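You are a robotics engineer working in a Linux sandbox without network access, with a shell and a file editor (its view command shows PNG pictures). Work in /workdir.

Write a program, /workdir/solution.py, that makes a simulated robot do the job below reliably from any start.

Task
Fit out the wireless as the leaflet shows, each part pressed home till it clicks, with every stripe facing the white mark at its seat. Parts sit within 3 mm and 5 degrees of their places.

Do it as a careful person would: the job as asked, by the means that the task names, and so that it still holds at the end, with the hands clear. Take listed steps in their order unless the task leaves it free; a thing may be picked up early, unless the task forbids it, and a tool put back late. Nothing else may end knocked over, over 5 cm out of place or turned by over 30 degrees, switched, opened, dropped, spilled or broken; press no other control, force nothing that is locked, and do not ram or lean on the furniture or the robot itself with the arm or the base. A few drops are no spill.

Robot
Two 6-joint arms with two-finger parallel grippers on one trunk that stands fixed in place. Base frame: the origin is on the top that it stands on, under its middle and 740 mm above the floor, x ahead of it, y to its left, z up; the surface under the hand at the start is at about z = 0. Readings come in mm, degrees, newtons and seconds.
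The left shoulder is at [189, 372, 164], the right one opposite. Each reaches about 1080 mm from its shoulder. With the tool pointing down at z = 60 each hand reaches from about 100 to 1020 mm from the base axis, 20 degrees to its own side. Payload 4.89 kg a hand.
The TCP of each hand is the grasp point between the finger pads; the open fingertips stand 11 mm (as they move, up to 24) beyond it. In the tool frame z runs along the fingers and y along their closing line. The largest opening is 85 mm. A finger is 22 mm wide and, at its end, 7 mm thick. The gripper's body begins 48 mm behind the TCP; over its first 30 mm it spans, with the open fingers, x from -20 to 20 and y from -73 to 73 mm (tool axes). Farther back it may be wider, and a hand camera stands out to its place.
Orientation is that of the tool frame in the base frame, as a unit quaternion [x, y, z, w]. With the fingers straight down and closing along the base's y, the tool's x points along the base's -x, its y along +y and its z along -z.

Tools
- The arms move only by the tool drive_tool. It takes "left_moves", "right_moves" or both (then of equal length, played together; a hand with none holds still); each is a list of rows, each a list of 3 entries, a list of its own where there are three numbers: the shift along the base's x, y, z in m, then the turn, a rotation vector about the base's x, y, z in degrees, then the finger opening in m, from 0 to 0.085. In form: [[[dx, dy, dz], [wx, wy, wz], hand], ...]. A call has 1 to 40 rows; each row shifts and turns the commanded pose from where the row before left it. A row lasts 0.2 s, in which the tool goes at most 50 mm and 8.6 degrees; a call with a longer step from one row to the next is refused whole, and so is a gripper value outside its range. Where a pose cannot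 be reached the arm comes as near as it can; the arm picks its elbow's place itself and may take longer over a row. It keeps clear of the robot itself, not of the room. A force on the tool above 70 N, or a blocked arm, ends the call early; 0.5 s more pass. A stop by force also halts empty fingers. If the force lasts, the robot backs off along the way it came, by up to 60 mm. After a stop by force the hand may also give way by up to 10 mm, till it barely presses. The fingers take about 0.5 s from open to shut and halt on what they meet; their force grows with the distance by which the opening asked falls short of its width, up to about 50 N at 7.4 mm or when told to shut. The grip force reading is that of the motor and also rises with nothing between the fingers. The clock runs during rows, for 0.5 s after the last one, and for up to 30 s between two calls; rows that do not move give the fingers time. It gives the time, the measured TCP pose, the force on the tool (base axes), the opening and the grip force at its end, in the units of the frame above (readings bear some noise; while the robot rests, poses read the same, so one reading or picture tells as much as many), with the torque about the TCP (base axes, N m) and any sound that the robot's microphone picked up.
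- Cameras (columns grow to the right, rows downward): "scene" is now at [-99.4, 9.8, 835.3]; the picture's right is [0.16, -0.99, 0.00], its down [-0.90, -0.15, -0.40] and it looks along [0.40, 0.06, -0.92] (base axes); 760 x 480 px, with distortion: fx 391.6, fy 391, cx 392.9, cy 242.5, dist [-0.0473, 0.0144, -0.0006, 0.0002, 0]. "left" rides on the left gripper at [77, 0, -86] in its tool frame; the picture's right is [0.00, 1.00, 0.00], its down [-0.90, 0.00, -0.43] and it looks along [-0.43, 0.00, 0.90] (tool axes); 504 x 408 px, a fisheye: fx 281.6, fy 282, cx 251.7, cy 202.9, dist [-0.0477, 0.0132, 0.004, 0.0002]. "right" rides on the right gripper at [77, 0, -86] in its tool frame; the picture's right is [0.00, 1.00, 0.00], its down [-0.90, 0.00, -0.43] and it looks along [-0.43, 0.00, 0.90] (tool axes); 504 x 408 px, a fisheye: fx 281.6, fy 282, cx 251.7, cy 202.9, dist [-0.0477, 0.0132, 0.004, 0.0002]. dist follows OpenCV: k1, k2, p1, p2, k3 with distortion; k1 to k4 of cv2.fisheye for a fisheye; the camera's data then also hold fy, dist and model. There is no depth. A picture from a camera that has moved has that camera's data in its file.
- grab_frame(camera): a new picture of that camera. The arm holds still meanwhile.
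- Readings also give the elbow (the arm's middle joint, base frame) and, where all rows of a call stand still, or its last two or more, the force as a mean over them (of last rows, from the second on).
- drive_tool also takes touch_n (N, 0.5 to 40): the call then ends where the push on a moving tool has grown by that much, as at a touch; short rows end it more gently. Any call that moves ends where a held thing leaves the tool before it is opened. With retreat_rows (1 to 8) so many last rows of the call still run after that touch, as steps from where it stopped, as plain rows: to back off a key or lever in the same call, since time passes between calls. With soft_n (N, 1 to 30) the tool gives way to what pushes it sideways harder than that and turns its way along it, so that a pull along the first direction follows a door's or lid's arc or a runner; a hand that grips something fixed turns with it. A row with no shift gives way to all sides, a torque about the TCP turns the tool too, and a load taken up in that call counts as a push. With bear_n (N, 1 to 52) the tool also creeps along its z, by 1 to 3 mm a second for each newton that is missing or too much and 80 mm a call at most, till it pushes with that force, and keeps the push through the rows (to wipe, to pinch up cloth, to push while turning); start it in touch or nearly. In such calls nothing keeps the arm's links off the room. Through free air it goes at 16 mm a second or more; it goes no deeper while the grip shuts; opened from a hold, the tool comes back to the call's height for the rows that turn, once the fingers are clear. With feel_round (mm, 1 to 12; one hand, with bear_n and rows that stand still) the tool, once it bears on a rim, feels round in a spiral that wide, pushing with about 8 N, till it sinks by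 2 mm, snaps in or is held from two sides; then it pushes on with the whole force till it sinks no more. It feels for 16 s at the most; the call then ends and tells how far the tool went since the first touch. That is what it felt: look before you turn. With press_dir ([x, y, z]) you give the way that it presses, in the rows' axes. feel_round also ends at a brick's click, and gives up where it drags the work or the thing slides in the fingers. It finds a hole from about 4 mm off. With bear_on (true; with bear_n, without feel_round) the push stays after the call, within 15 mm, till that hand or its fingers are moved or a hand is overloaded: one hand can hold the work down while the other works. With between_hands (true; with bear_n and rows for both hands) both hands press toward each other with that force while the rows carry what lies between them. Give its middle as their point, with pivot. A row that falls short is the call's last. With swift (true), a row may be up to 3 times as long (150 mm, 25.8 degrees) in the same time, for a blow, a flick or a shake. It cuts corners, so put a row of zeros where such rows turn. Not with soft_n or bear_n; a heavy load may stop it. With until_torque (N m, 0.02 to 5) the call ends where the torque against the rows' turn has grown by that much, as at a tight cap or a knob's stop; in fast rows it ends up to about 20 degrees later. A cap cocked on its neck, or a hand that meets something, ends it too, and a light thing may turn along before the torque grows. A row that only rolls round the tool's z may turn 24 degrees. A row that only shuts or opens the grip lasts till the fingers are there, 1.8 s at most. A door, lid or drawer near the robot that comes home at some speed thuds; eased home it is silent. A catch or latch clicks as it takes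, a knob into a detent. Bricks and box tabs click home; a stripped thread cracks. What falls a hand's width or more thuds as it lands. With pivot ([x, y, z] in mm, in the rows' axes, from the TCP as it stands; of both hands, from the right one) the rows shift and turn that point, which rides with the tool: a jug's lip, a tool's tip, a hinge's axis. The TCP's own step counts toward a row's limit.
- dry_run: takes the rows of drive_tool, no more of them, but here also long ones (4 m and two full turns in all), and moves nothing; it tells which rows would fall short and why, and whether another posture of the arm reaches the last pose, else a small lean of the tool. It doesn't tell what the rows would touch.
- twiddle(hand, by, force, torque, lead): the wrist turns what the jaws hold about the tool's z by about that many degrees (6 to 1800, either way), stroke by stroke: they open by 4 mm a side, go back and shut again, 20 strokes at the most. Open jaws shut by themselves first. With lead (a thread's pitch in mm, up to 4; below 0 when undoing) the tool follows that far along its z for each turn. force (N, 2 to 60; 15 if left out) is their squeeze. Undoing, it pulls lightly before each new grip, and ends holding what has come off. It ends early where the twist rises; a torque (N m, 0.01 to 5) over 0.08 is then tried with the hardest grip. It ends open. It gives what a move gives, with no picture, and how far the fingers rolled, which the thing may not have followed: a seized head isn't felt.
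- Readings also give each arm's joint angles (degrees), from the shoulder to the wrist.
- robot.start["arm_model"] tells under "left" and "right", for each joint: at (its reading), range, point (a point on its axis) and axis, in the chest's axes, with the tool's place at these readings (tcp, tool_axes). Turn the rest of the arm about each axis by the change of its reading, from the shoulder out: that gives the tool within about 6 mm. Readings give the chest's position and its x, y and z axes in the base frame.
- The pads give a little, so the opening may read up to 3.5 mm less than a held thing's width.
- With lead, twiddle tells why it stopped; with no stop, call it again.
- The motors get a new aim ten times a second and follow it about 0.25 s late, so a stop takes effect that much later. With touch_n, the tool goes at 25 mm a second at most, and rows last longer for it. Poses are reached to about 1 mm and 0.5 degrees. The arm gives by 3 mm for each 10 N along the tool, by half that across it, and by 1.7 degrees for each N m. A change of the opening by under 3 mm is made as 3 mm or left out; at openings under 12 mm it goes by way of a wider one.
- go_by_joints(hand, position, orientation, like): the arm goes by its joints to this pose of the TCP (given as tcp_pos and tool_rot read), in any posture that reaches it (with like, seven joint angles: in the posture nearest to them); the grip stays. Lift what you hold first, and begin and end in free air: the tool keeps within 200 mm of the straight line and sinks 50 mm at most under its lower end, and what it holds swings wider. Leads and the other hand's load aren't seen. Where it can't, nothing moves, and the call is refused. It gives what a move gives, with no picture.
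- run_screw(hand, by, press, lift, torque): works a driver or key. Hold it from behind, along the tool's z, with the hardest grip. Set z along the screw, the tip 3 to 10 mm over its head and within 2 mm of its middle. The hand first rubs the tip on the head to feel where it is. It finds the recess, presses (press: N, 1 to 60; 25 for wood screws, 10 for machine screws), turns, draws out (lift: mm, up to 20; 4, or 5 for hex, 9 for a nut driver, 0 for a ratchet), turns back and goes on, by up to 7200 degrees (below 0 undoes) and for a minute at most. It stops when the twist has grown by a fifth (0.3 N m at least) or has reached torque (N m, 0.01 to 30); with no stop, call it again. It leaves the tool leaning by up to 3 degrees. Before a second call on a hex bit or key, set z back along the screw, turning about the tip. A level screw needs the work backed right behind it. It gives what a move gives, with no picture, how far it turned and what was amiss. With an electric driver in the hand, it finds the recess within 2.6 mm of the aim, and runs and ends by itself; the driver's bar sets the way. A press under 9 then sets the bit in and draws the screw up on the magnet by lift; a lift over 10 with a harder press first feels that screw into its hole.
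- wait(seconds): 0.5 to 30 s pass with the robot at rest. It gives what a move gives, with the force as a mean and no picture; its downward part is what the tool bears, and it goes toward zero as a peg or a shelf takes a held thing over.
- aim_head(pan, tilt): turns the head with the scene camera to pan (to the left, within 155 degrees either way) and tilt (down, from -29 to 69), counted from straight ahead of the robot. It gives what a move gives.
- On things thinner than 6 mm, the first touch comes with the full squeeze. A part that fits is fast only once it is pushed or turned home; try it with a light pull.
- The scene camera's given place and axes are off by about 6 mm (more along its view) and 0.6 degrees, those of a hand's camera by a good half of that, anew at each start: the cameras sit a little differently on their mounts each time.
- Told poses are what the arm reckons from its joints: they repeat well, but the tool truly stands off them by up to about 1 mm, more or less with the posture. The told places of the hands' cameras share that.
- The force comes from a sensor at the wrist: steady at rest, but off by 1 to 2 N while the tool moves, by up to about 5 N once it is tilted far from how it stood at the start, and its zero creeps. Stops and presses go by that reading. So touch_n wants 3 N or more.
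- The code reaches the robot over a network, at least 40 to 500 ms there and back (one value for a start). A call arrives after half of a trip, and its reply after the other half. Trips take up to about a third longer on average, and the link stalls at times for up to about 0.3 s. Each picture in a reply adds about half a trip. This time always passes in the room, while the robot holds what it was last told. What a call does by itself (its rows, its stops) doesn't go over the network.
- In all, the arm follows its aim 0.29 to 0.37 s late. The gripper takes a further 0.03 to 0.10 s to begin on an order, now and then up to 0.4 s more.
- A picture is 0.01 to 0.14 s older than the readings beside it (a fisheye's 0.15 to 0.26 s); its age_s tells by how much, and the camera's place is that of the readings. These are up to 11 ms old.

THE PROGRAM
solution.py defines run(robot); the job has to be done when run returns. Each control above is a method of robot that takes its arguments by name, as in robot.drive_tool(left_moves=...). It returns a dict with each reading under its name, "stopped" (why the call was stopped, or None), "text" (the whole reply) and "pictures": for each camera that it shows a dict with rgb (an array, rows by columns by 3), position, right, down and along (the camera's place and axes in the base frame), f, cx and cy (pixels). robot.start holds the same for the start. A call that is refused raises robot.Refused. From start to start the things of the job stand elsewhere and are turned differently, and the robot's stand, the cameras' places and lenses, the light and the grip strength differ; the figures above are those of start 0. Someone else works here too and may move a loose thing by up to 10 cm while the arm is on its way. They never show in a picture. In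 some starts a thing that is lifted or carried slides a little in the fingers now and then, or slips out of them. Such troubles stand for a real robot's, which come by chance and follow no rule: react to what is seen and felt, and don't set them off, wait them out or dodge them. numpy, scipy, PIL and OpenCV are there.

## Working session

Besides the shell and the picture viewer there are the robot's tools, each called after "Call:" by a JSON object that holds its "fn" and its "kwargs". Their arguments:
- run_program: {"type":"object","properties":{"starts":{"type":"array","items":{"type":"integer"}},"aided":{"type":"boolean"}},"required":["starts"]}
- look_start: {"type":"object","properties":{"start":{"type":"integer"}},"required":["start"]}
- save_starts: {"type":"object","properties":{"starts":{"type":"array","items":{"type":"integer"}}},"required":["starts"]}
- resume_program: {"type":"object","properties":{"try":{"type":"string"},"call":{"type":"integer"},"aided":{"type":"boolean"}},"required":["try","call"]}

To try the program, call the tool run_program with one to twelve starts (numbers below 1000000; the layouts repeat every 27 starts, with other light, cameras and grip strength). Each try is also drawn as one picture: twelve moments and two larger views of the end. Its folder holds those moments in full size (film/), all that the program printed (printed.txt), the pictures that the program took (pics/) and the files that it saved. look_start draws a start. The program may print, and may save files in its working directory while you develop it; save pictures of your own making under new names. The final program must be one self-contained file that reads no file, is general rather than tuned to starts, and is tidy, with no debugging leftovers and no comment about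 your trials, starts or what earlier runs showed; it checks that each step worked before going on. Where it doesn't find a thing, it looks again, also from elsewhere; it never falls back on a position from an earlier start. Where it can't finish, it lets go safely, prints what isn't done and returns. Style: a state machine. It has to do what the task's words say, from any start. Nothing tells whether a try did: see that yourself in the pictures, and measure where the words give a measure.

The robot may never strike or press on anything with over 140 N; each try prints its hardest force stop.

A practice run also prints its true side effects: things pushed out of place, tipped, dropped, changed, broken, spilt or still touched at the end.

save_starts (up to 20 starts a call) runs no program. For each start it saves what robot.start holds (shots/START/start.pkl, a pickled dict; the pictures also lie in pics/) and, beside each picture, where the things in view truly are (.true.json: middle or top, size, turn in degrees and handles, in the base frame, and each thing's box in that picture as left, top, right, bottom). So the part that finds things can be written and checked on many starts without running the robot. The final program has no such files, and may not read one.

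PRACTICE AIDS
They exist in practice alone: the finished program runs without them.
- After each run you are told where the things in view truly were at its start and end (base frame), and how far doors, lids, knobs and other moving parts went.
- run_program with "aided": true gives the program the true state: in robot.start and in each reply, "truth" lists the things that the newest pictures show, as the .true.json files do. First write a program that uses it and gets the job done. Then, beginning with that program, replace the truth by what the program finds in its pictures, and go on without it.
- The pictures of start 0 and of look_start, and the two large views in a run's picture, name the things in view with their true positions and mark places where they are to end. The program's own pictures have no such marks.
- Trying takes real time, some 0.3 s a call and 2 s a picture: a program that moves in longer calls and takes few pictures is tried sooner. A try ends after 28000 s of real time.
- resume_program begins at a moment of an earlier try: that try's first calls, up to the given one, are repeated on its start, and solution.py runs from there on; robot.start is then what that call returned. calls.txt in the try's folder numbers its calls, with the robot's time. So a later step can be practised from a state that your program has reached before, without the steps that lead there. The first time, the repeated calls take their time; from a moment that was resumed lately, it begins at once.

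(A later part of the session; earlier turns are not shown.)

```bash
cd /workdir && wc -l src/* && cat src/m_job.py
```

```text
   112 src/a_base.py
   198 src/c_arm.py
   130 src/d_camera.py
   361 src/e_motion.py
   113 src/f_sight.py
   100 src/g_case.py
   310 src/h_parts.py
   220 src/i_bench.py
    57 src/ia_fallen.py
   162 src/j_grips.py
   129 src/k_lookout.py
   220 src/l_hands.py
   523 src/m_job.py
  2635 total


# ---------------------------------------------------------------- the job

@dataclass
class Step:
    """A part and its seat, as the leaflet shows them."""
    kind: Kind
    place: str
    foot: tuple  # where the part's foot ends, in the case's frame
    entry: float  # how far above that it first meets its seat
    fetches: Part = None  # if the step is only to bring this part nearer

    @property
    def seat(self):
        return shift(self.foot)


def plug_step(kind, place, socket):
    return Step(kind, place, (*SOCKETS[socket], SOCKET_TOP - BASE_LOW), BASE_LOW)


STEPS = [plug_step(RED, "V1", 0), plug_step(GOLD, "V2", 1), plug_step(GREY, "V3", 2),
         plug_step(BLUE, "V5", 4), plug_step(CLEAR, "V4", 3),
         plug_step(GREEN, "LONG", 5), plug_step(ORANGE, "MEDIUM", 6),
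         Step(CAN, "LONG", (*SOCKETS[5], PLATE), 67), Step(CAN, "MEDIUM", (*SOCKETS[6], PLATE), 67),
         Step(DIAL, "its shaft", (*SHAFTS[0], 54), 12),
         Step(KNOB, "VOLUME", (*SHAFTS[1], 54), 12), Step(KNOB, "TONE", (*SHAFTS[2], 54), 12)]
MOST_TROUBLES = 10  # for one step
IN_SEAT = 4.5  # a part that comes this near to its seat has surely gone in
MAYBE_IN_SEAT = 9.5  # one that is stopped up to here may have, if it has slid down in the fingers
DETENT = 1.5  # how far above its seat a part stands before the click
KEY_PLAY = 15.7  # how far a plug turns to each side in its socket before the click


class Job:
    """The state machine: each state is a method that returns the next one."""

    def __init__(self, robot):
        self.bench = Bench()
        self.body = Body(robot, self.bench)
        self.lookout = Lookout(self.body, self.bench)
        self.bench.parts = [Part(step.kind) for step in STEPS]
        self.to_do, self.done = list(STEPS), []
        self.step = self.part = self.hold = self.arm = self.grip = None
        self.last_seen = self.seat_tool = self.free_force = self.trouble = self.stuck = None
        self.only_moving = self.surely_in = self.has_swung = False
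        self.troubles = self.searches = self.moves = self.misses = 0
        self.empty_places = []

    def run(self):
        state = self.start
        while state:
            try:
                state = state()
            except (Trouble, self.body.robot.Refused) as trouble:
                print(f"{state.__name__}: {trouble}")
                self.troubles += 1
                if isinstance(trouble, Lost):
                    self.lose_part()
                self.trouble, self.stuck = trouble, state
                state = self.finish if self.troubles > MOST_TROUBLES + 5 else self.recover

    # -- getting to know the bench

    def start(self):
        for arm in self.body.arms:
            self.bench.make_room_for(arm.balls()[0])
            self.body.glide(arm, shift(Z * (SURVEY_HEIGHT - arm.pose[2, 3])) @ arm.pose)
        return self.survey

    def survey(self):
        bench = self.bench
        views = self.lookout.tour()
        score, (x, y, yaw) = Map(views, PLATE, WHOLE_BENCH, 5).best(CASE_PATTERN, 15, np.arange(0, 360, 8))
        if score < 0.5:
            raise Trouble("the case was not found")
        bench.case = upright([x, y, 0], yaw)
        bench.find_fixtures(views, FIXTURES[:1])
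        bench.unexplored = bench.unexplored[LEAFLET in bench.fixtures:]
        views += self.lookout.calibrate()
        bench.find_fixtures(views, FIXTURES)
        bench.find_parts(views, WITHIN_REACH, bench.parts)
        bench.unexplored = bench.unexplored[:-1]
        return self.plan_ahead

    def plan_ahead(self):
        """Seated valves may bar an arm's swing; the parts that it could then not reach are fetched first."""
        bench, arms = self.bench, self.body.arms
        for arm in arms:
            arm.find_stop([solid for step in STEPS for solid in step.kind.solids(bench.case @ step.seat)])
        for step, part in zip(STEPS, bench.parts):
            if part.pose is not None and max(arm.stop for arm in arms) > JOINT_LOW[0]:
                arm, grip = plan_pick(arms, bench, part, pick_grips(part.kind, True)) or (None, None)
                if arm and arm.reach(part.pose @ grip.tool)[0, 0] < arm.stop + 8:
                    self.to_do.insert(0, replace(step, fetches=part))
        return self.next_step

    def next_step(self):
        if not self.to_do:
            return self.finish
        self.step = step = self.to_do.pop(0)
        self.troubles = self.searches = self.moves = self.misses = 0
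        self.empty_places, self.has_swung = [], False
        for arm in self.body.arms:
            arm.shunned, arm.caution = [], 0.0
        if step.kind is CAN and not step.fetches and step.place not in [coil.place for coil in self.done]:
            return self.next_step
        seat = transform(self.bench.case, step.foot)
        self.part = step.fetches or min((part for part in self.bench.loose_parts() if part.kind is step.kind),
                                        key=lambda part: part.distance(seat) + 2000 * (part.pose is None))
        self.last_seen = seat if self.part.pose is None else self.part.middle
        return self.approach

    def lose_part(self):
        if self.part.pose is not None:
            self.last_seen = self.part.middle
            self.empty_places.append(cylinder(shift(self.last_seen), -30, 30, 25))
        self.part.pose = None

    def search(self):
        """Looks for the part round where it was last seen, and after that all over the bench."""
        bench, self.searches = self.bench, self.searches + 1
        if self.searches % 2:
            view = self.lookout.view_of(self.last_seen * [1, 1, 0], [330])
            self.check_case(view)
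            bench.find_parts_near(view, self.last_seen, 230, self.empty_places)
        else:
            self.raise_hands()
            views = self.lookout.tour()
            self.lookout.find_case_again()
            bench.find_fixtures(views, FIXTURES)
            bench.find_parts(views, WITHIN_REACH, bench.loose_parts(), self.empty_places)
            self.empty_places = []
        if self.part.pose is None and not self.searches % 2:
            raise Trouble(f"the {self.part.kind.name} was not found")
        return self.approach

    def check_case(self, view):
        """Makes sure of the case's place. Returns whether it is where it was."""
        stayed = self.lookout.case_stayed(view, self.hold.kind.solids(self.hold.place) if self.hold else ())
        if not stayed:
            self.lookout.find_case_again()
        return stayed

    # -- picking up

    @property
    def hover(self):
        """How far above its seat a part clears all that stands on the case."""
        tops = [part.seat[2, 3] + part.kind.length for part in self.bench.parts if part.seat is not None]
        return max(tops + [SOCKET_TOP + 20]) + 32 - self.step.foot[2]

    def seatings(self, arm, held, width, any_yaw):
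        """Tool poses that seat a part which is held so, and the cost of each."""
        tools = self.bench.case @ self.step.seat @ spins(range(0, 360, 10) if any_yaw else [0]) @ inverse(held)
        return tools, seat_costs(arm, self.bench, tools, width, self.hover)

    def can_seat(self, arm, grip, any_yaw):
        return np.isfinite(self.seatings(arm, inverse(grip.tool), grip.width, any_yaw)[1]).any()

    def plan_pick(self):
        """An arm and a grip that lead on to the seat, or else ones that bring the part into the open."""
        kind, arms = self.part.kind, self.body.arms
        best = partial(plan_pick, bench=self.bench, part=self.part, favoured=self.grip)
        if self.step.fetches or self.part.mouth_unknown:
            plan = None
        elif kind.lies:
            givers = [arm for arm in arms if self.can_seat(arm.other, top_grip(kind, 0), True)]
            plan = givers and best(givers, grips=pick_grips(kind, True, self.has_swung))
        else:
            plan = best(arms, grips=pick_grips(kind, True), useful=partial(self.can_seat, any_yaw=not kind.striped))
        self.only_moving = not plan
        for gap in (2.0, -1.5, -5.0):
            plan = plan or best(arms, grips=pick_grips(kind, False), least_gap=gap)
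        if not plan:
            raise Lost(f"no grip on the {kind.name}")
        return plan

    def approach(self):
        """Brings a hand over the part, and has a close look at it; in case of a glare, also from elsewhere."""
        body, bench, part = self.body, self.bench, self.part
        if part.pose is None:
            return self.search
        if part.mouth_unknown and not self.step.fetches:
            self.lookout.find_mouth(part)
        self.arm, self.grip = self.plan_pick()
        goal = part.pose @ self.grip.tool
        go_over = partial(body.travel, self.arm, goal @ shift(-Z * APPROACH), rest=3, then=goal)
        body.set_opening(self.arm, self.grip.opening)
        go_over()
        if part not in bench.find_parts_near(body.look(self.arm), part.middle):
            if part not in bench.find_parts_near(self.lookout.view_of(part.middle, [280]), part.middle):
                raise Lost(f"the {part.kind.name} is not where it was")
            go_over()
        return self.grasp

    def grasp(self):
        body, part, kind = self.body, self.part, self.part.kind
        was_only_moving = self.only_moving
        arm, grip = self.plan_pick()
        goal = part.pose @ grip.tool
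        above = goal @ shift(-Z * APPROACH)
        move, rotvec = np.linalg.norm(difference(arm.pose, above), axis=1)
        if arm is not self.arm or move > 45 or rotvec > 35 or self.only_moving > was_only_moving:
            self.moves += 1
            if self.moves > 3:
                self.moves = 0
                raise Trouble(f"the {kind.name} is seen at another place each time")
            return self.approach
        body.set_opening(arm, grip.opening)
        body.glide(arm, above)
        body.glide(arm, goal @ shift(-Z * 45), rest=1)
        if body.feel(arm, goal, 6) and np.linalg.norm(arm.pose[:3, 3] - goal[:3, 3]) > 3:
            self.miss(arm, goal, f"a finger met something beside the {kind.name}")
        self.hold = take(body, arm, kind, grip, not kind.lies)
        if self.hold is None:
            self.miss(arm, goal, f"the fingers missed the {kind.name}")
        self.last_seen, part.pose = part.middle, None
        body.glide(arm, above, rest=3)
        if self.look_at_hold() < PLAINLY and kind.lies:
            body.glide(arm, shift(Z * 50) @ above)
            return self.find_in_hand
        return self.carry_on()

    def miss(self, arm, goal, why):
        """A grip has failed: it is not tried again, and each third time the part is looked for elsewhere."""
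        arm.shunned.append(joint_angles(arm.hand, goal)[0])
        self.misses += 1
        raise Trouble(why) if self.misses % 3 else Lost(why)

    def carry_on(self):
        """The state that comes next for a part in the hand."""
        hold = self.hold
        if self.only_moving:
            return self.lay_down
        if not hold.kind.lies:
            return self.come_over_seat
        if not hold.from_top:
            return self.pass_to_top
        return self.measure if angle_between(hold.pose[:3, 2], -Z) < 15 else self.pass_back

    def look_at_hold(self):
        """Has the hand's own camera tell how it holds the part. Returns how plainly it shows."""
        hold, view = self.hold, self.body.look(self.hold.arm)
        if hold.kind.lies:
            return hold.refit([view], (1, 1, 4, 3, 3), np.outer([-12, 12, -24, 24], Z))
        score = hold.refit([view], (1.5, 1.5, 0.7, 0.5, 0.5), np.outer([-6, 6], hold.pose[0, :3]))
        if hold.kind is DIAL:
            hold.pose = inverse(hold.arm.pose) @ dial_turned(view, hold.place)[0]
        return score

    def find_in_hand(self):
        axis = self.hold.pose[:3, 2]
        find_in_hand(self.body, self.hold)
        self.has_swung |= angle_between(self.hold.pose[:3, 2], axis) > 20
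        return self.carry_on()

    # -- from hand to hand

    def pass_part(self, grips, to_top):
        giver = self.hold.arm
        self.hold = pass_on(self.body, self.hold, grips, to_top)
        self.body.glide(giver, giver.pose @ shift(-Z * APPROACH), rest=1)

    def pass_to_top(self):
        """The other hand takes the part by its top; if the stripe is known, so that it can seat it."""
        hold = self.hold
        side = bearing(inverse(hold.pose)[:3, 2])
        grips = [top_grip(hold.kind, side + roll) for roll in range(0, 360, 30)]
        for grip, roll in zip(grips, range(0, 360, 30)):
            grip.cost = 4 * abs(np.cos(np.radians(roll)))
        if hold.stripe_known:
            grips = [grip for grip in grips if all(self.can_seat(hold.arm.other, replace(grip, tool=spin @ grip.tool), False)
                                                   for spin in spins((-6, 6)))]
        self.pass_part(grips, True)
        return self.measure

    def pass_back(self):
        kind = self.hold.kind
        self.pass_part([cross_grip(kind, foot_height(kind), side, flip) for side in range(0, 360, 30) for flip in (False, True)], False)
        return self.pass_to_top if self.troubles <= MOST_TROUBLES else self.lay_down

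    def measure(self):
        measure(self.body, self.hold)
        return self.come_over_seat

    def lay_down(self):
        """Lays the part on free wood."""
        body, hold, arm = self.body, self.hold, self.hold.arm
        if hold.from_top and hold.kind.lies:
            return self.pass_back
        places = itertools.islice(plan_resting(arm, self.bench, hold.kind, hold.pose), 6)
        body.travel_to_any((arm, shift(Z * APPROACH) @ place @ inverse(hold.pose)) for place in places)
        body.feel(arm, shift(-Z * (APPROACH + 6)) @ arm.pose, 4)
        yaw = bearing(hold.place[:3, 2 if hold.kind.lies else 0])
        self.part.pose, self.hold = hold.kind.resting(*hold.kind.middle(hold.place)[:2], yaw), None
        self.part.mouth_known = False
        let_go(body, arm, 16)
        body.glide(arm, arm.pose @ shift(-Z * APPROACH))
        for each in body.arms:
            each.shunned = []
        self.troubles += 1
        if self.step.fetches or self.troubles > MOST_TROUBLES:
            return self.next_step
        return self.approach

    # -- seating

    def come_over_seat(self):
        body, hold, arm = self.body, self.hold, self.hold.arm
        tools, costs = self.seatings(arm, hold.pose, hold.width, not hold.kind.striped)
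        if not np.isfinite(costs).any():
            self.troubles += 1
            return self.pass_back if hold.kind.lies else self.lay_down
        self.seat_tool = inverse(self.bench.case) @ tools[costs.argmin()]
        body.travel(arm, self.over_seat(self.hover), rest=3, then=self.over_seat(0))
        if not self.check_case(body.look(arm)):
            self.troubles += 1
            return self.come_over_seat if self.troubles <= MOST_TROUBLES else self.recover
        return self.lower

    def over_seat(self, height):
        return shift(Z * height) @ self.bench.case @ self.seat_tool

    def height_over_seat(self):
        return self.hold.arm.pose[2, 3] - self.over_seat(0)[2, 3]

    def lower(self):
        """Lowers the part by feel till it stands in its seat."""
        body, arm, name, entry = self.body, self.hold.arm, self.hold.kind.name, self.step.entry
        if body.feel(arm, self.over_seat(entry + 12), 7):
            raise Trouble(f"the {name} met something above its seat")
        body.run_rows(arm, [], rest=1)
        if not self.lookout.case_stayed(body.look(arm), self.hold.kind.solids(self.hold.place)) and self.troubles < 2:
            raise Trouble("the case is not where it was")
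        body.settle(arm, self.over_seat(entry + 12))
        body.heard, self.free_force, self.surely_in = "", arm.force, False
        for _ in range(3):
            height = self.height_over_seat()
            body.feel(arm, shift(-Z * (height + 4)) @ arm.pose, 5)
            print('touch at', round(self.height_over_seat(), 1), arm.force, body.heard)  # DEV
            if body.clicked() or not IN_SEAT < self.height_over_seat() < height - 1:
                break
        if body.clicked():
            return self.press
        return self.feel_round if self.height_over_seat() > (MAYBE_IN_SEAT if self.hold.kind.lies else IN_SEAT) else self.align

    def feel_round(self):
        """Feels for the seat round where the part has met its rim."""
        body, arm, height = self.body, self.hold.arm, self.height_over_seat()
        body.run_rows(arm, [], rest=3, bear_n=10, feel_round=6, press_dir=[0, 0, -1])
        print('felt', round(self.height_over_seat(), 1), np.round(arm.pose[:2, 3] - self.over_seat(0)[:2, 3], 1), body.heard)  # DEV
        if body.clicked():
            return self.press
        if self.height_over_seat() > MAYBE_IN_SEAT:
            raise Trouble(f"the {self.hold.kind.name} does not go in")
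        self.surely_in = self.height_over_seat() < height - 5
        return self.align

    def align(self):
        """Turns the stripe to the mark; after the click that can't be done."""
        self.surely_in |= self.height_over_seat() < IN_SEAT or self.hold.kind is CAN
        if self.hold.kind.striped:
            self.body.ease_off(self.hold.arm, self.free_force)
            return self.centre_key if self.hold.kind.plugs else self.turn_dial
        return self.press

    def centre_key(self):
        """Feels how far the plug's key lets it turn to each side, and turns it to the middle of that play."""
        body, arm = self.body, self.hold.arm
        axis, start, solids = transform(self.bench.case, self.step.foot), arm.pose, self.bench.solids()
        axis[:2] += (arm.pose - self.over_seat(0))[:2, 3]

        def turned():
            return difference(start, arm.pose)[1][2]

        middles = []
        for way in (1, -1):
            q = joint_angles(arm.hand, shift(axis) @ spins(way * np.array([0, 7, 14, 21])) @ shift(-axis) @ start)
            if not np.all(np.ptp(q, 0) < 60) or not arm.fits(q, solids, 1.0, hand_balls(arm.width)).all():
                continue
            if (body.swivel(arm, axis, 9 * way - turned(), 3.0, rest=1, until_torque=0.3)
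                    and body.swivel(arm, axis, 14 * way, 0.4, rest=1, until_torque=0.3)):
                raise Trouble(f"the {self.hold.kind.name}'s key is not in its keyway")
            middles.append(turned() - way * KEY_PLAY)
            print('key', round(turned(), 1), arm.torque[2], np.round(arm.force - self.free_force, 1))  # DEV
            self.surely_in = True
        print('keymid', round(np.mean(middles or [0.0]), 1))  # DEV
        body.swivel(arm, axis, np.mean(middles or [0.0]) - turned(), rest=3)
        return self.press

    def bear_on_skirt(self):
        """Takes the dial anew with the fingertips on its skirt; if it slid under the push, it would also roll."""
        body, hold, arm = self.body, self.hold, self.hold.arm
        place = hold.place
        place[2, 3] = self.step.foot[2] + DETENT
        lowest = bounds(place_balls(arm.pose, hand_balls(hold.width)))[0][0, 2]
        let_go(body, arm, 6)
        body.run_rows(arm, [(Z * (place[2, 3] + SKIRT - 1 - lowest) / 3, np.zeros(3))] * 3, rest=1)
        body.set_opening(arm, 0)
        hold.pose = inverse(arm.pose) @ place
        arm.load = hold.kind.balls(hold.pose)
        print('skirt', round(lowest - place[2, 3] - SKIRT, 1), np.round(arm.force - self.free_force, 1), body.heard)  # DEV

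    def turn_dial(self):
        """Turns the dial on its shaft till the hand's camera shows its stripe at the mark."""
        if self.surely_in:
            self.bear_on_skirt()
        for _ in range(4):
            self.look_at_hold()
            off = wrap(bearing(self.bench.case[:3, 0]) - bearing(self.hold.place[:3, 0]))
            print('align', round(off, 1))  # DEV
            if abs(off) < 1.2 or self.body.clicked():
                return self.press
            self.body.swivel(self.hold.arm, self.hold.place[:3, 3], off, rest=3)
        raise Trouble("the dial does not turn to its mark")

    def press(self):
        """Presses the part home and lets it go."""
        body, arm = self.body, self.hold.arm
        clicked = body.push_home(arm, self.free_force, 2.5)
        if not clicked and not self.surely_in:
            raise Shifted(f"the {self.hold.kind.name} does not click")
        self.part.seat, self.hold, self.arm = self.step.seat, None, arm
        let_go(body, arm, RELEASE)
        body.glide(arm, shift(Z * 85) @ arm.pose, rest=1)
        return self.inspect if clicked else self.tamp

    def tamp(self):
        """Presses on the top of a part that stands in its seat, with the fingers shut."""
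        body, arm, kind = self.body, self.arm, self.part.kind
        tools, costs = self.seatings(arm, inverse(frame(Z * (kind.length + fingertip(0) + 12), -Z)), 0, True)
        above = tools[costs.argmin()]
        body.set_opening(arm, 0)
        body.travel(arm, shift(Z * 40) @ above)
        body.feel(arm, shift(-Z * 18) @ above, 5)
        clicked = body.push_home(arm, self.free_force, 6.0)
        body.glide(arm, shift(Z * 60) @ above)
        body.set_opening(arm, 40)
        if not clicked:
            print(f"the {kind.name} does not click")
        return self.inspect if clicked else self.next_step

    def inspect(self):
        """Looks at the seated part, from the side of its mark if that can be done."""
        kind, part = self.part.kind, self.part
        for sides in ((0, -20, 20), (-50, 50), (120, 180, 240)):
            pose = self.bench.case @ part.seat
            leans = (50, 40, 25) if kind.lies else (10, 20, 30)
            sights = np.concatenate([leaning(lean, bearing(-pose[:3, 1]) + np.array(sides)) for lean in leans])
            try:
                view = self.lookout.view_of(transform(pose, Z * min(35, kind.length)), [190, 230], sights,
                                            np.repeat([0, 300, 900], len(sides)))
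            except NoWay:
                continue
            self.check_case(view)
            pose = self.bench.case @ part.seat
            fitted, share = fit_outline(kind, [(view, WORLD)], pose, (1, 1, 3, 1, 1))
            turned = 0.0
            if kind.plugs:
                index, contrast = stripe_in(shade_round(view, fitted, -90 + np.arange(-45.0, 46)))
                turned = index - 45
            elif kind.striped:
                turned = wrap(bearing(dial_turned(view, fitted)[0][:3, 0]) - bearing(pose[:3, 0]))
            print('inspect', kind.name, round(share, 2), np.round((inverse(pose) @ fitted)[:3, 3], 1), round(turned, 1))  # DEV
            if share > 0.3:
                self.done.append(self.step)
                return self.next_step
        part.seat, self.last_seen = None, pose[:3, 3]
        raise Lost(f"the {kind.name} is not seen in its seat")

    # -- when something goes wrong, and at the end

    def raise_hands(self):
        """Draws each hand that stands low back along its fingers, or straight up from the case."""
        for arm in self.body.arms:
            if solid_gap(arm.balls()[:, ALL_LINKS:], self.bench.solids())[0] < TRANSIT_GAP:
                near_case = case_solids(self.bench.case)[0].distance(arm.pose[:3, 3] * [1, 1, 0]) < 0
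                self.body.glide(arm, shift(Z * self.hover if near_case else -arm.pose[:3, 2] * APPROACH) @ arm.pose)

    def recover(self):
        body, hold = self.body, self.hold
        body.run_rows(body.left, [], rest=2)
        if hold and not len(hold.arm.load):
            self.last_seen, self.hold, self.searches = hold.kind.middle(hold.place), None, 0
        for arm in body.arms:
            if arm.opening == 0 and not (self.hold and self.hold.arm is arm):
                let_go(body, arm, 12 if arm.width > 10 else 40)
        if self.step is None:
            return self.survey if self.troubles <= MOST_TROUBLES else self.finish
        self.raise_hands()
        if self.part.seat is not None:
            return self.next_step
        if self.hold is None:
            return self.approach if self.troubles <= MOST_TROUBLES else self.next_step
        if isinstance(self.trouble, Shifted) and self.troubles <= MOST_TROUBLES:
            return self.find_in_hand if hold.kind.lies else self.lay_down
        no_pass = isinstance(self.trouble, NoWay) and self.stuck == self.pass_to_top and not any(arm.caution for arm in body.arms)
        if self.troubles > MOST_TROUBLES or self.troubles % 3 == 0 or no_pass:
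            return self.lay_down
        if not hold.kind.lies:
            self.look_at_hold()
        return self.carry_on()

    def finish(self):
        """Sets down what is still held, takes the hands clear and tells what is not done."""
        try:
            if self.hold:
                arm, self.hold = self.hold.arm, None
                self.body.feel(arm, shift(-Z * arm.pose[2, 3]) @ arm.pose, 4)
                let_go(self.body, arm, 16)
            self.raise_hands()
        except (Trouble, self.body.robot.Refused) as trouble:
            print(f"finish: {trouble}")
        for step in STEPS:
            if step not in self.done:
                print(f"Not done: {step.kind.name} at {step.place}")
        return None


def run(robot):
    Job(robot).run()
```

```bash
cd /workdir && cat src/k_lookout.py src/l_hands.py
```

```text
# ---------------------------------------------------------------- looking round

SURVEY_HEIGHT = 370.0
FROM_ABOVE = np.concatenate([[-Z], leaning(15, range(0, 360, 60)), leaning(30, range(30, 360, 60))])
FROM_ABOVE_COSTS = 30 * angle_between(FROM_ABOVE, -Z)


class Lookout:
    """Takes the hand cameras where they are needed, and keeps what is known of the bench up to date."""

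    def __init__(self, body, bench):
        self.body, self.bench, self.prints = body, bench, []

    def view_of(self, target, distances, sights=FROM_ABOVE, costs=FROM_ABOVE_COSTS, arms=None):
        goals = self.body.viewpoints(arms or self.body.arms, target, distances, sights, costs)
        return self.body.look(self.body.travel_to_any(goals, rest=3))

    def tour(self):
        """Views that between them show the whole bench, each taken where it adds most to those before."""
        body, solids = self.body, self.bench.solids()
        cells = grid(np.arange(0, 661, 30), np.arange(-780, 781, 30), 20).reshape(-1, 3)
        need = np.where(np.abs(cells[:, 1]) < 660, 2.0, 0.7)

        def worth(eye):
            return np.clip((55 - angle_between(eye - cells, Z)) / 20, 0, 1)

        views, options = [body.look(arm) for arm in body.arms], []
        for arm, view in zip(body.arms, views):
            need -= np.minimum(need, view.shows(cells) * worth(view.eye))
            dx, dy, dyaw = body.rng.uniform(-1, 1, 3) * [20, 40, 20]
            poses = np.array([frame([x + dx, arm.side * y + dy, SURVEY_HEIGHT], -Z, heading(yaw + dyaw))
                              for x in (160, 250, 340, 430) for y in range(-40, 700, 90) for yaw in range(0, 360, 45)])
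            q = arm.reach(poses)
            fingers = View(arm.camera, view.picture, place_balls(arm.pose, hand_balls(arm.width))[0]).blocked < 160
            for i in in_order(arm.travel_cost(q), lambda batch: arm.fits(q[batch], solids, TRANSIT_GAP)):
                eye = poses[i] @ arm.camera.mount
                links = np.concatenate([link_balls(arm.hand, q[i])[0], COLUMN_BALLS])
                shown = arm.camera.would_show(eye, cells, links, fingers)
                options.append((arm, poses[i], q[i], shown * worth(eye[:3, 3])))
        for _ in range(11):
            gains = [np.minimum(shown, need).sum() / (1 + arm.travel_cost(q) / 2500) for arm, _, q, shown in options]
            if max(gains, default=0) < 15:
                break
            arm, pose, _, _ = options.pop(int(np.argmax(gains)))
            try:
                body.travel(arm, pose)
            except NoWay:
                continue
            views.append(body.look(arm))
            need -= np.minimum(need, views[-1].shows(cells) * worth(views[-1].eye))
        return views

    def calibrate(self):
        """Has each camera look at the sockets, turned three ways, and corrects its seat. Returns the views."""
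        body, bench, views = self.body, self.bench, []
        for arm in body.arms:
            goals = list(itertools.islice(body.viewpoints([arm], bench.case[:3, 3] + 60 * Z, [250], FROM_ABOVE, FROM_ABOVE_COSTS), 60))
            for roll in (0, -120, 120):
                goals.sort(key=lambda goal: abs(arm.reach(goal[1])[0, 5] - roll)
                           + 2 * angle_between(goal[1][:3, :3] @ arm.camera.line_of_sight, -Z))
                views.append(body.look(body.travel_to_any(goals, rest=3)))
        case = fit_case(views, bench.case, [socket_landmark(*socket) for socket in SOCKETS], [], 26, calibrate=True)
        if case is None:
            raise Trouble("the sockets were not made out")
        bench.case, self.prints = case, learn_prints(views, case, case_solids(case)[1:])
        return views

    def landmarks(self):
        """What can be seen of the case's marks, and what may stand in front of them."""
        bench = self.bench
        seated = [part for part in bench.parts if part.seat is not None]
        free = [socket for socket in SOCKETS if not any(np.allclose(part.seat[:2, 3], socket) for part in seated)]
        solids = [solid for part in seated for solid in part.kind.solids(bench.case @ part.seat)]
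        solids += [box(bench.case, [x, y, PLATE + 6], [28, 28, 12]) for x, y in SOCKETS]
        return self.prints + [socket_landmark(*socket) for socket in free], solids

    def case_stayed(self, view, held=()):
        """Whether the view shows the case about where it was, or shows too little to tell; its pose is refined."""
        marks, solids = self.landmarks()
        solids += list(held)
        if sum(mark.in_sight(view, self.bench.case, solids) for mark in marks) < 3:
            return True
        case = fit_case([view], self.bench.case, marks, solids, 6)
        if case is not None:
            self.bench.case = case
        return case is not None

    def find_case_again(self):
        """Finds the case anew, from above, after it was moved."""
        bench = self.bench
        x, y, yaw = *bench.case[:2, 3], bearing(bench.case[:3, 0])
        arms = [arm for arm in self.body.arms if not len(arm.load)]
        for offset in ([0, 0, 0], [-60, 70, 0], [-60, -70, 0]):
            view = self.view_of(np.array([x, y, PLATE]) + offset, [350], arms=arms)
            chart = Map([view], PLATE, (x - 340, x + 340, y - 340, y + 340), 5)
            place = chart.best(CASE_PATTERN, 15, yaw + np.arange(-64, 65, 8))[1]
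            before, bench.case = bench.case, upright([place[0], place[1], 0], place[2])
            case = fit_case([view], bench.case, *self.landmarks(), 26)
            bench.case = before if case is None else case
            if case is not None:
                return
        raise Trouble("the case was not found again")

    def find_mouth(self, can):
        """Looks at a can's ends, if that can be done, and turns its pose so that the open one is its foot."""
        darkness, things = [], self.bench.things(but=[can])
        ends = sorted((can.pose, CAN.end_for_end(can.pose)), key=lambda end: np.linalg.norm(end[:2, 3] - [300, 0]))
        for end in ends:
            side = bearing(-end[:3, 2]) + np.array([0, -25, 25])
            sights = np.concatenate([leaning(lean, side) for lean in (40, 30, 22)])
            disc = transform(end, np.insert(ring(14, 6), 2, 0, 1))
            hidden = [any(thing.hides(end[:3, 3] - 250 * sight, disc).any() for thing in things) for sight in sights]
            costs = np.where(hidden, np.inf, np.repeat([0, 300, 900], 3))
            try:
                view = self.view_of(end[:3, 3], [200, 250], sights, costs)
            except NoWay:
                continue
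            before = can.middle
            if can not in self.bench.find_parts_near(view, before) or can.distance(before) > 25:
                return
            end = can.pose if can.pose[:3, 2] @ end[:3, 2] > 0 else CAN.end_for_end(can.pose)
            darkness.append((mouth_darkness(view, end), end))
            if not 0.2 < darkness[-1][0] < 0.9:
                break
        if darkness:
            dark, end = max(darkness, key=lambda each: each[0])
            can.pose, can.mouth_known = end if dark > 0.45 or len(darkness) > 1 else CAN.end_for_end(end), True


# ---------------------------------------------------------------- holding a part

PADS = 14.0  # how far beyond the TCP the pads hold a part
PLAINLY, FAINTLY = 0.53, 0.42  # scores of a part's fit to pictures
SHOWN_ROLLS = np.array([-120.0, 0.0, 120.0])
SIDE_ANGLES = np.arange(-80.0, 81.0)


@dataclass
class Hold:
    """A part in a hand, with its pose in the tool's frame."""
    arm: Arm
    kind: Kind
    pose: np.ndarray
    width: float
    from_top: bool
    stripe_known: bool = False
    just_found: bool = False  # whether it has been looked at from all round since it last gave trouble

    @property
    def place(self):
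        return self.arm.pose @ self.pose

    def swung(self):
        """The poses that the part may have taken by swinging between the pads and sliding in them."""
        held_at = transform(inverse(self.pose), Z * PADS)[2]
        turns = np.array([turn(Y * angle) for angle in range(-90, 91, 10)]) @ shift(-self.pose[:3, 3]) @ self.pose
        return np.concatenate([shift(Z * depth) @ turns @ shift(-Z * (held_at + slide))
                               for depth in (PADS, PADS + 8) for slide in (-16, -8, 0, 8, 16)])

    def put(self, pose):
        self.pose, self.arm.load = pose, self.kind.balls(pose)

    def refit(self, views, slack, shifts=()):
        """Corrects the pose by views of the part in the hand, trying it shifted too. Returns how plainly they show it."""
        guesses = [self.pose] + [self.pose @ shift(by) for by in shifts]
        score, pose = best_fit(self.kind, [(view, self.arm.pose) for view in views], guesses, slack)
        print('  refit', round(score, 2))  # DEV
        if score > FAINTLY:
            self.put(pose)
        return score


def take(body, arm, kind, grip, from_top):
    """Shuts the hand on a part. Returns the hold, or None if the fingers don't stand at its width."""
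    body.set_opening(arm, 0)
    if abs(arm.width - grip.width + 1) > 4:
        return None
    pose = inverse(grip.tool)
    pose[1, 3] = 0
    arm.load = kind.balls(pose)
    return Hold(arm, kind, pose, arm.width, from_top)


def let_go(body, arm, spare):
    arm.load = NO_BALLS
    body.set_opening(arm, arm.width + spare)


def pass_on(body, hold, grips, to_top):
    """Passes the part to the other hand, which takes it with one of the grips. Returns the new hold."""
    giver, taker, kind = hold.arm, hold.arm.other, hold.kind
    for place, grip in itertools.islice(plan_pass(giver, body.bench, hold.pose, grips, taker if to_top else giver), 5):
        try:
            body.set_opening(taker, grip.opening)
            body.travel(giver, place @ inverse(hold.pose))
            body.travel(taker, place @ grip.tool @ shift(-Z * APPROACH), rest=3, keep_other=True)
            break
        except NoWay:
            continue
    else:
        raise NoWay("the hands can't meet")
    trusted, hold.just_found = hold.just_found, False
    if hold.refit([body.look(giver), body.look(taker)], (3, 3, 4, 4, 4)) < PLAINLY and not trusted:
        raise Shifted(f"the {kind.name} is not plainly seen in the hand")
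    goal = hold.place @ grip.tool
    body.glide(taker, goal @ shift(-Z * 50), rest=0)
    if body.feel(taker, goal, 7):
        body.glide(taker, goal @ shift(-Z * APPROACH))
        raise Shifted("the hands touched")
    body.settle(taker, goal)
    new = take(body, taker, kind, grip, to_top)
    if new is None:
        body.set_opening(taker, grip.opening)
        body.glide(taker, goal @ shift(-Z * APPROACH))
        raise Shifted(f"the other hand did not get the {kind.name}")
    new.stripe_known = hold.stripe_known
    let_go(body, giver, 22)
    return new


def side_sights(bench, place):
    """Lines of sight across a pose's z to its origin, with a cost for those that have no plain wood behind it."""
    target = place[:3, 3]
    sights = np.concatenate([leaning(lean, range(0, 360, 24)) for lean in (12, 28, 44, 60)])
    across = np.abs(angle_between(sights, place[:3, 2]) - 90)
    sights, across = sights[across < 28], across[across < 28]
    behind = np.stack([target + sights * ((z - target[2]) / sights[:, 2:]) for z in (0, 50)], 1)
    clutter = solid_gap(np.insert(behind, 3, 0, 2), bench.solids()[1:] + column("left") + column("right") + MAST, 50.0)
    return sights, 12 * across + 8 * (50 - np.maximum(clutter, 0))


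def present(body, arm, beyond, distances):
    """Brings a hand to where it can be rolled all round, and the other camera to look at the point so far beyond it.

    Returns the rolls at which to look, the nearest first.
    """
    bench, solids = body.bench, body.bench.solids()
    tools, costs = meeting_poses(bench, arm)
    tools = np.concatenate([[arm.pose], tools[::6] @ frame(Z * (beyond + 35), -Z)])
    q, costs, rolls = arm.reach(tools), np.append(-1000.0, costs[::6]), np.arange(-150, 151, 30)

    def rolled(posture):
        return np.column_stack([np.tile(posture[:5], (len(rolls), 1)), rolls])

    def test(batch):
        return np.array([arm.fits(rolled(q[i]), solids, 15).all() for i in batch])

    for i in itertools.islice(in_order(costs + arm.travel_cost(q), test, 200), 6):
        hand, turns = hand_balls(arm.width), tool_poses(arm.hand, rolled(q[i]))
        outer = np.concatenate([hand[-12:], hand[:-12:5]])
        swept = np.concatenate([arm.balls(q[i:i + 1], hand)[0], *place_balls(turns, outer)])
        held = np.concatenate(place_balls(turns, arm.load))
        target = tools[i] @ shift(Z * beyond)
        sights, extras = side_sights(bench, target)
        if not len(sights):
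            continue
        goals = list(itertools.islice(body.viewpoints([arm.other], target[:3, 3], distances, sights, extras, swept, held), 4))
        try:
            if goals and i > 0:
                body.travel(arm, tools[i])
            body.travel_to_any(goals, keep_other=True)
            return SHOWN_ROLLS[::-1] if arm.roll > 0 else SHOWN_ROLLS
        except NoWay:
            continue
    raise NoWay("the other camera can't get a look at the part")


def find_in_hand(body, hold):
    """Finds the pose of a part that may have swung between the pads, by views from all round."""
    arm, kind, guesses, sightings = hold.arm, hold.kind, hold.swung(), []
    balls = kind.balls(hold.pose)
    arm.load = np.array([[0, 0, PADS, np.max(np.linalg.norm(balls[:, :3] - Z * PADS, axis=1) + balls[:, 3])]])
    try:
        for roll in present(body, arm, PADS + 20, [220, 260]):
            body.roll(arm, roll)
            sightings.append((body.look(arm.other), arm.pose))
        score, pose = best_fit(kind, sightings, [hold.pose, *guesses], (4, 4, 6, 6, 6))
        print('  found', round(score, 2), round(angle_between(pose[:3, 2], hold.pose[:3, 2])))  # DEV
        if score < FAINTLY:
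            raise Trouble(f"the {kind.name} is not seen in the hand")
        hold.pose, hold.just_found = pose, True
    finally:
        arm.load = kind.balls(hold.pose) if len(arm.load) else NO_BALLS


@dataclass
class Sighting:
    """A held part as one view shows it: its pose and the eye in the tool's frame, and the shades round its base."""
    pose: np.ndarray
    eye: np.ndarray
    facing: float
    shades: np.ndarray


def sight_held(body, hold, roll):
    body.roll(hold.arm, roll)
    view, tool = body.look(hold.arm.other), hold.arm.pose
    guesses = [hold.pose @ shift(Z * along) for along in (0, -4, 4)]
    score, pose = best_fit(hold.kind, [(view, tool)], guesses, (3, 3, 3, 3, 3))
    print('  sight', round(score, 2))  # DEV
    if score < FAINTLY:
        raise Shifted(f"the {hold.kind.name} is not where it should be in the hand")
    facing = bearing(transform(inverse(tool @ pose), view.eye))
    return Sighting(pose, transform(inverse(tool), view.eye), facing, shade_round(view, tool @ pose, facing + SIDE_ANGLES))


def agreed_pose(kind, sightings):
    """The pose that sightings from all round agree on, and how far they differ from it at the part's foot.

    Each tells only where the axis lies across its line of sight, and all share an error of the other arm.
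    """
    ends, misfits = [], []
    for height in (0.0, kind.hold):
        points = np.array([transform(each.pose, Z * height) for each in sightings])
        across = unit(np.cross(Z, np.array([each.eye for each in sightings]) - points))[:, :2]
        rows, seen = np.column_stack([across, np.ones(len(points))]), np.sum(across * points[:, :2], 1)
        answer = np.linalg.lstsq(rows, seen, rcond=None)[0]
        ends.append(np.array([*answer[:2], np.median(points[:, 2])]))
        misfits.append(np.abs(rows @ answer - seen).max())
    return frame(ends[0], ends[1] - ends[0], sightings[0].pose[:3, 0]), misfits[0]


def measure(body, hold):
    """Finds how a part sits in the grip on its top, and where its stripe is, while the hand rolls it round."""
    arm, kind = hold.arm, hold.kind
    rolls = present(body, arm, kind.hold - foot_height(kind) - 12, [150, 180])
    sightings = [sight_held(body, hold, roll) for roll in rolls]
    hold.pose = agreed_pose(kind, sightings)[0]
    if kind.striped:
        gloss = np.median([each.shades for each in sightings], 0)
        stripes = [stripe_in(each.shades - gloss) for each in sightings]
        best = int(np.argmax([contrast for _, contrast in stripes]))
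        dull = 60 + np.argmin(np.convolve(gloss, np.ones(25), "same")[60:101] + 0.02 * np.abs(np.arange(-20, 21)))
        roll = np.clip(wrap(rolls[best] + stripes[best][0] - dull), -168, 168)
        sightings.append(sight_held(body, hold, roll))
        expected = stripes[best][0] - wrap(roll - rolls[best])
        first = int(np.clip(expected - 28, 0, len(SIDE_ANGLES) - 57))
        index, contrast = stripe_in(sightings[-1].shades[first:first + 57])
        index += first
        print('stripes', np.round(stripes, 2).tolist(), 'expected', round(expected, 1), 'seen', round(index, 1), round(contrast, 2))  # DEV
        if contrast < 0.3 or abs(index - expected) > 12:
            raise Trouble(f"the {kind.name}'s stripe was not made out")
        pose, misfit = agreed_pose(kind, sightings)
        stripe = sightings[-1].pose[:3, :3] @ heading(sightings[-1].facing + SIDE_ANGLES[0] + index)
        hold.pose, hold.stripe_known = frame(pose[:3, 3], pose[:3, 2], np.cross(pose[:3, 2], stripe)), True
        print('misfit', round(misfit, 2))  # DEV
    arm.load = kind.balls(hold.pose)
```

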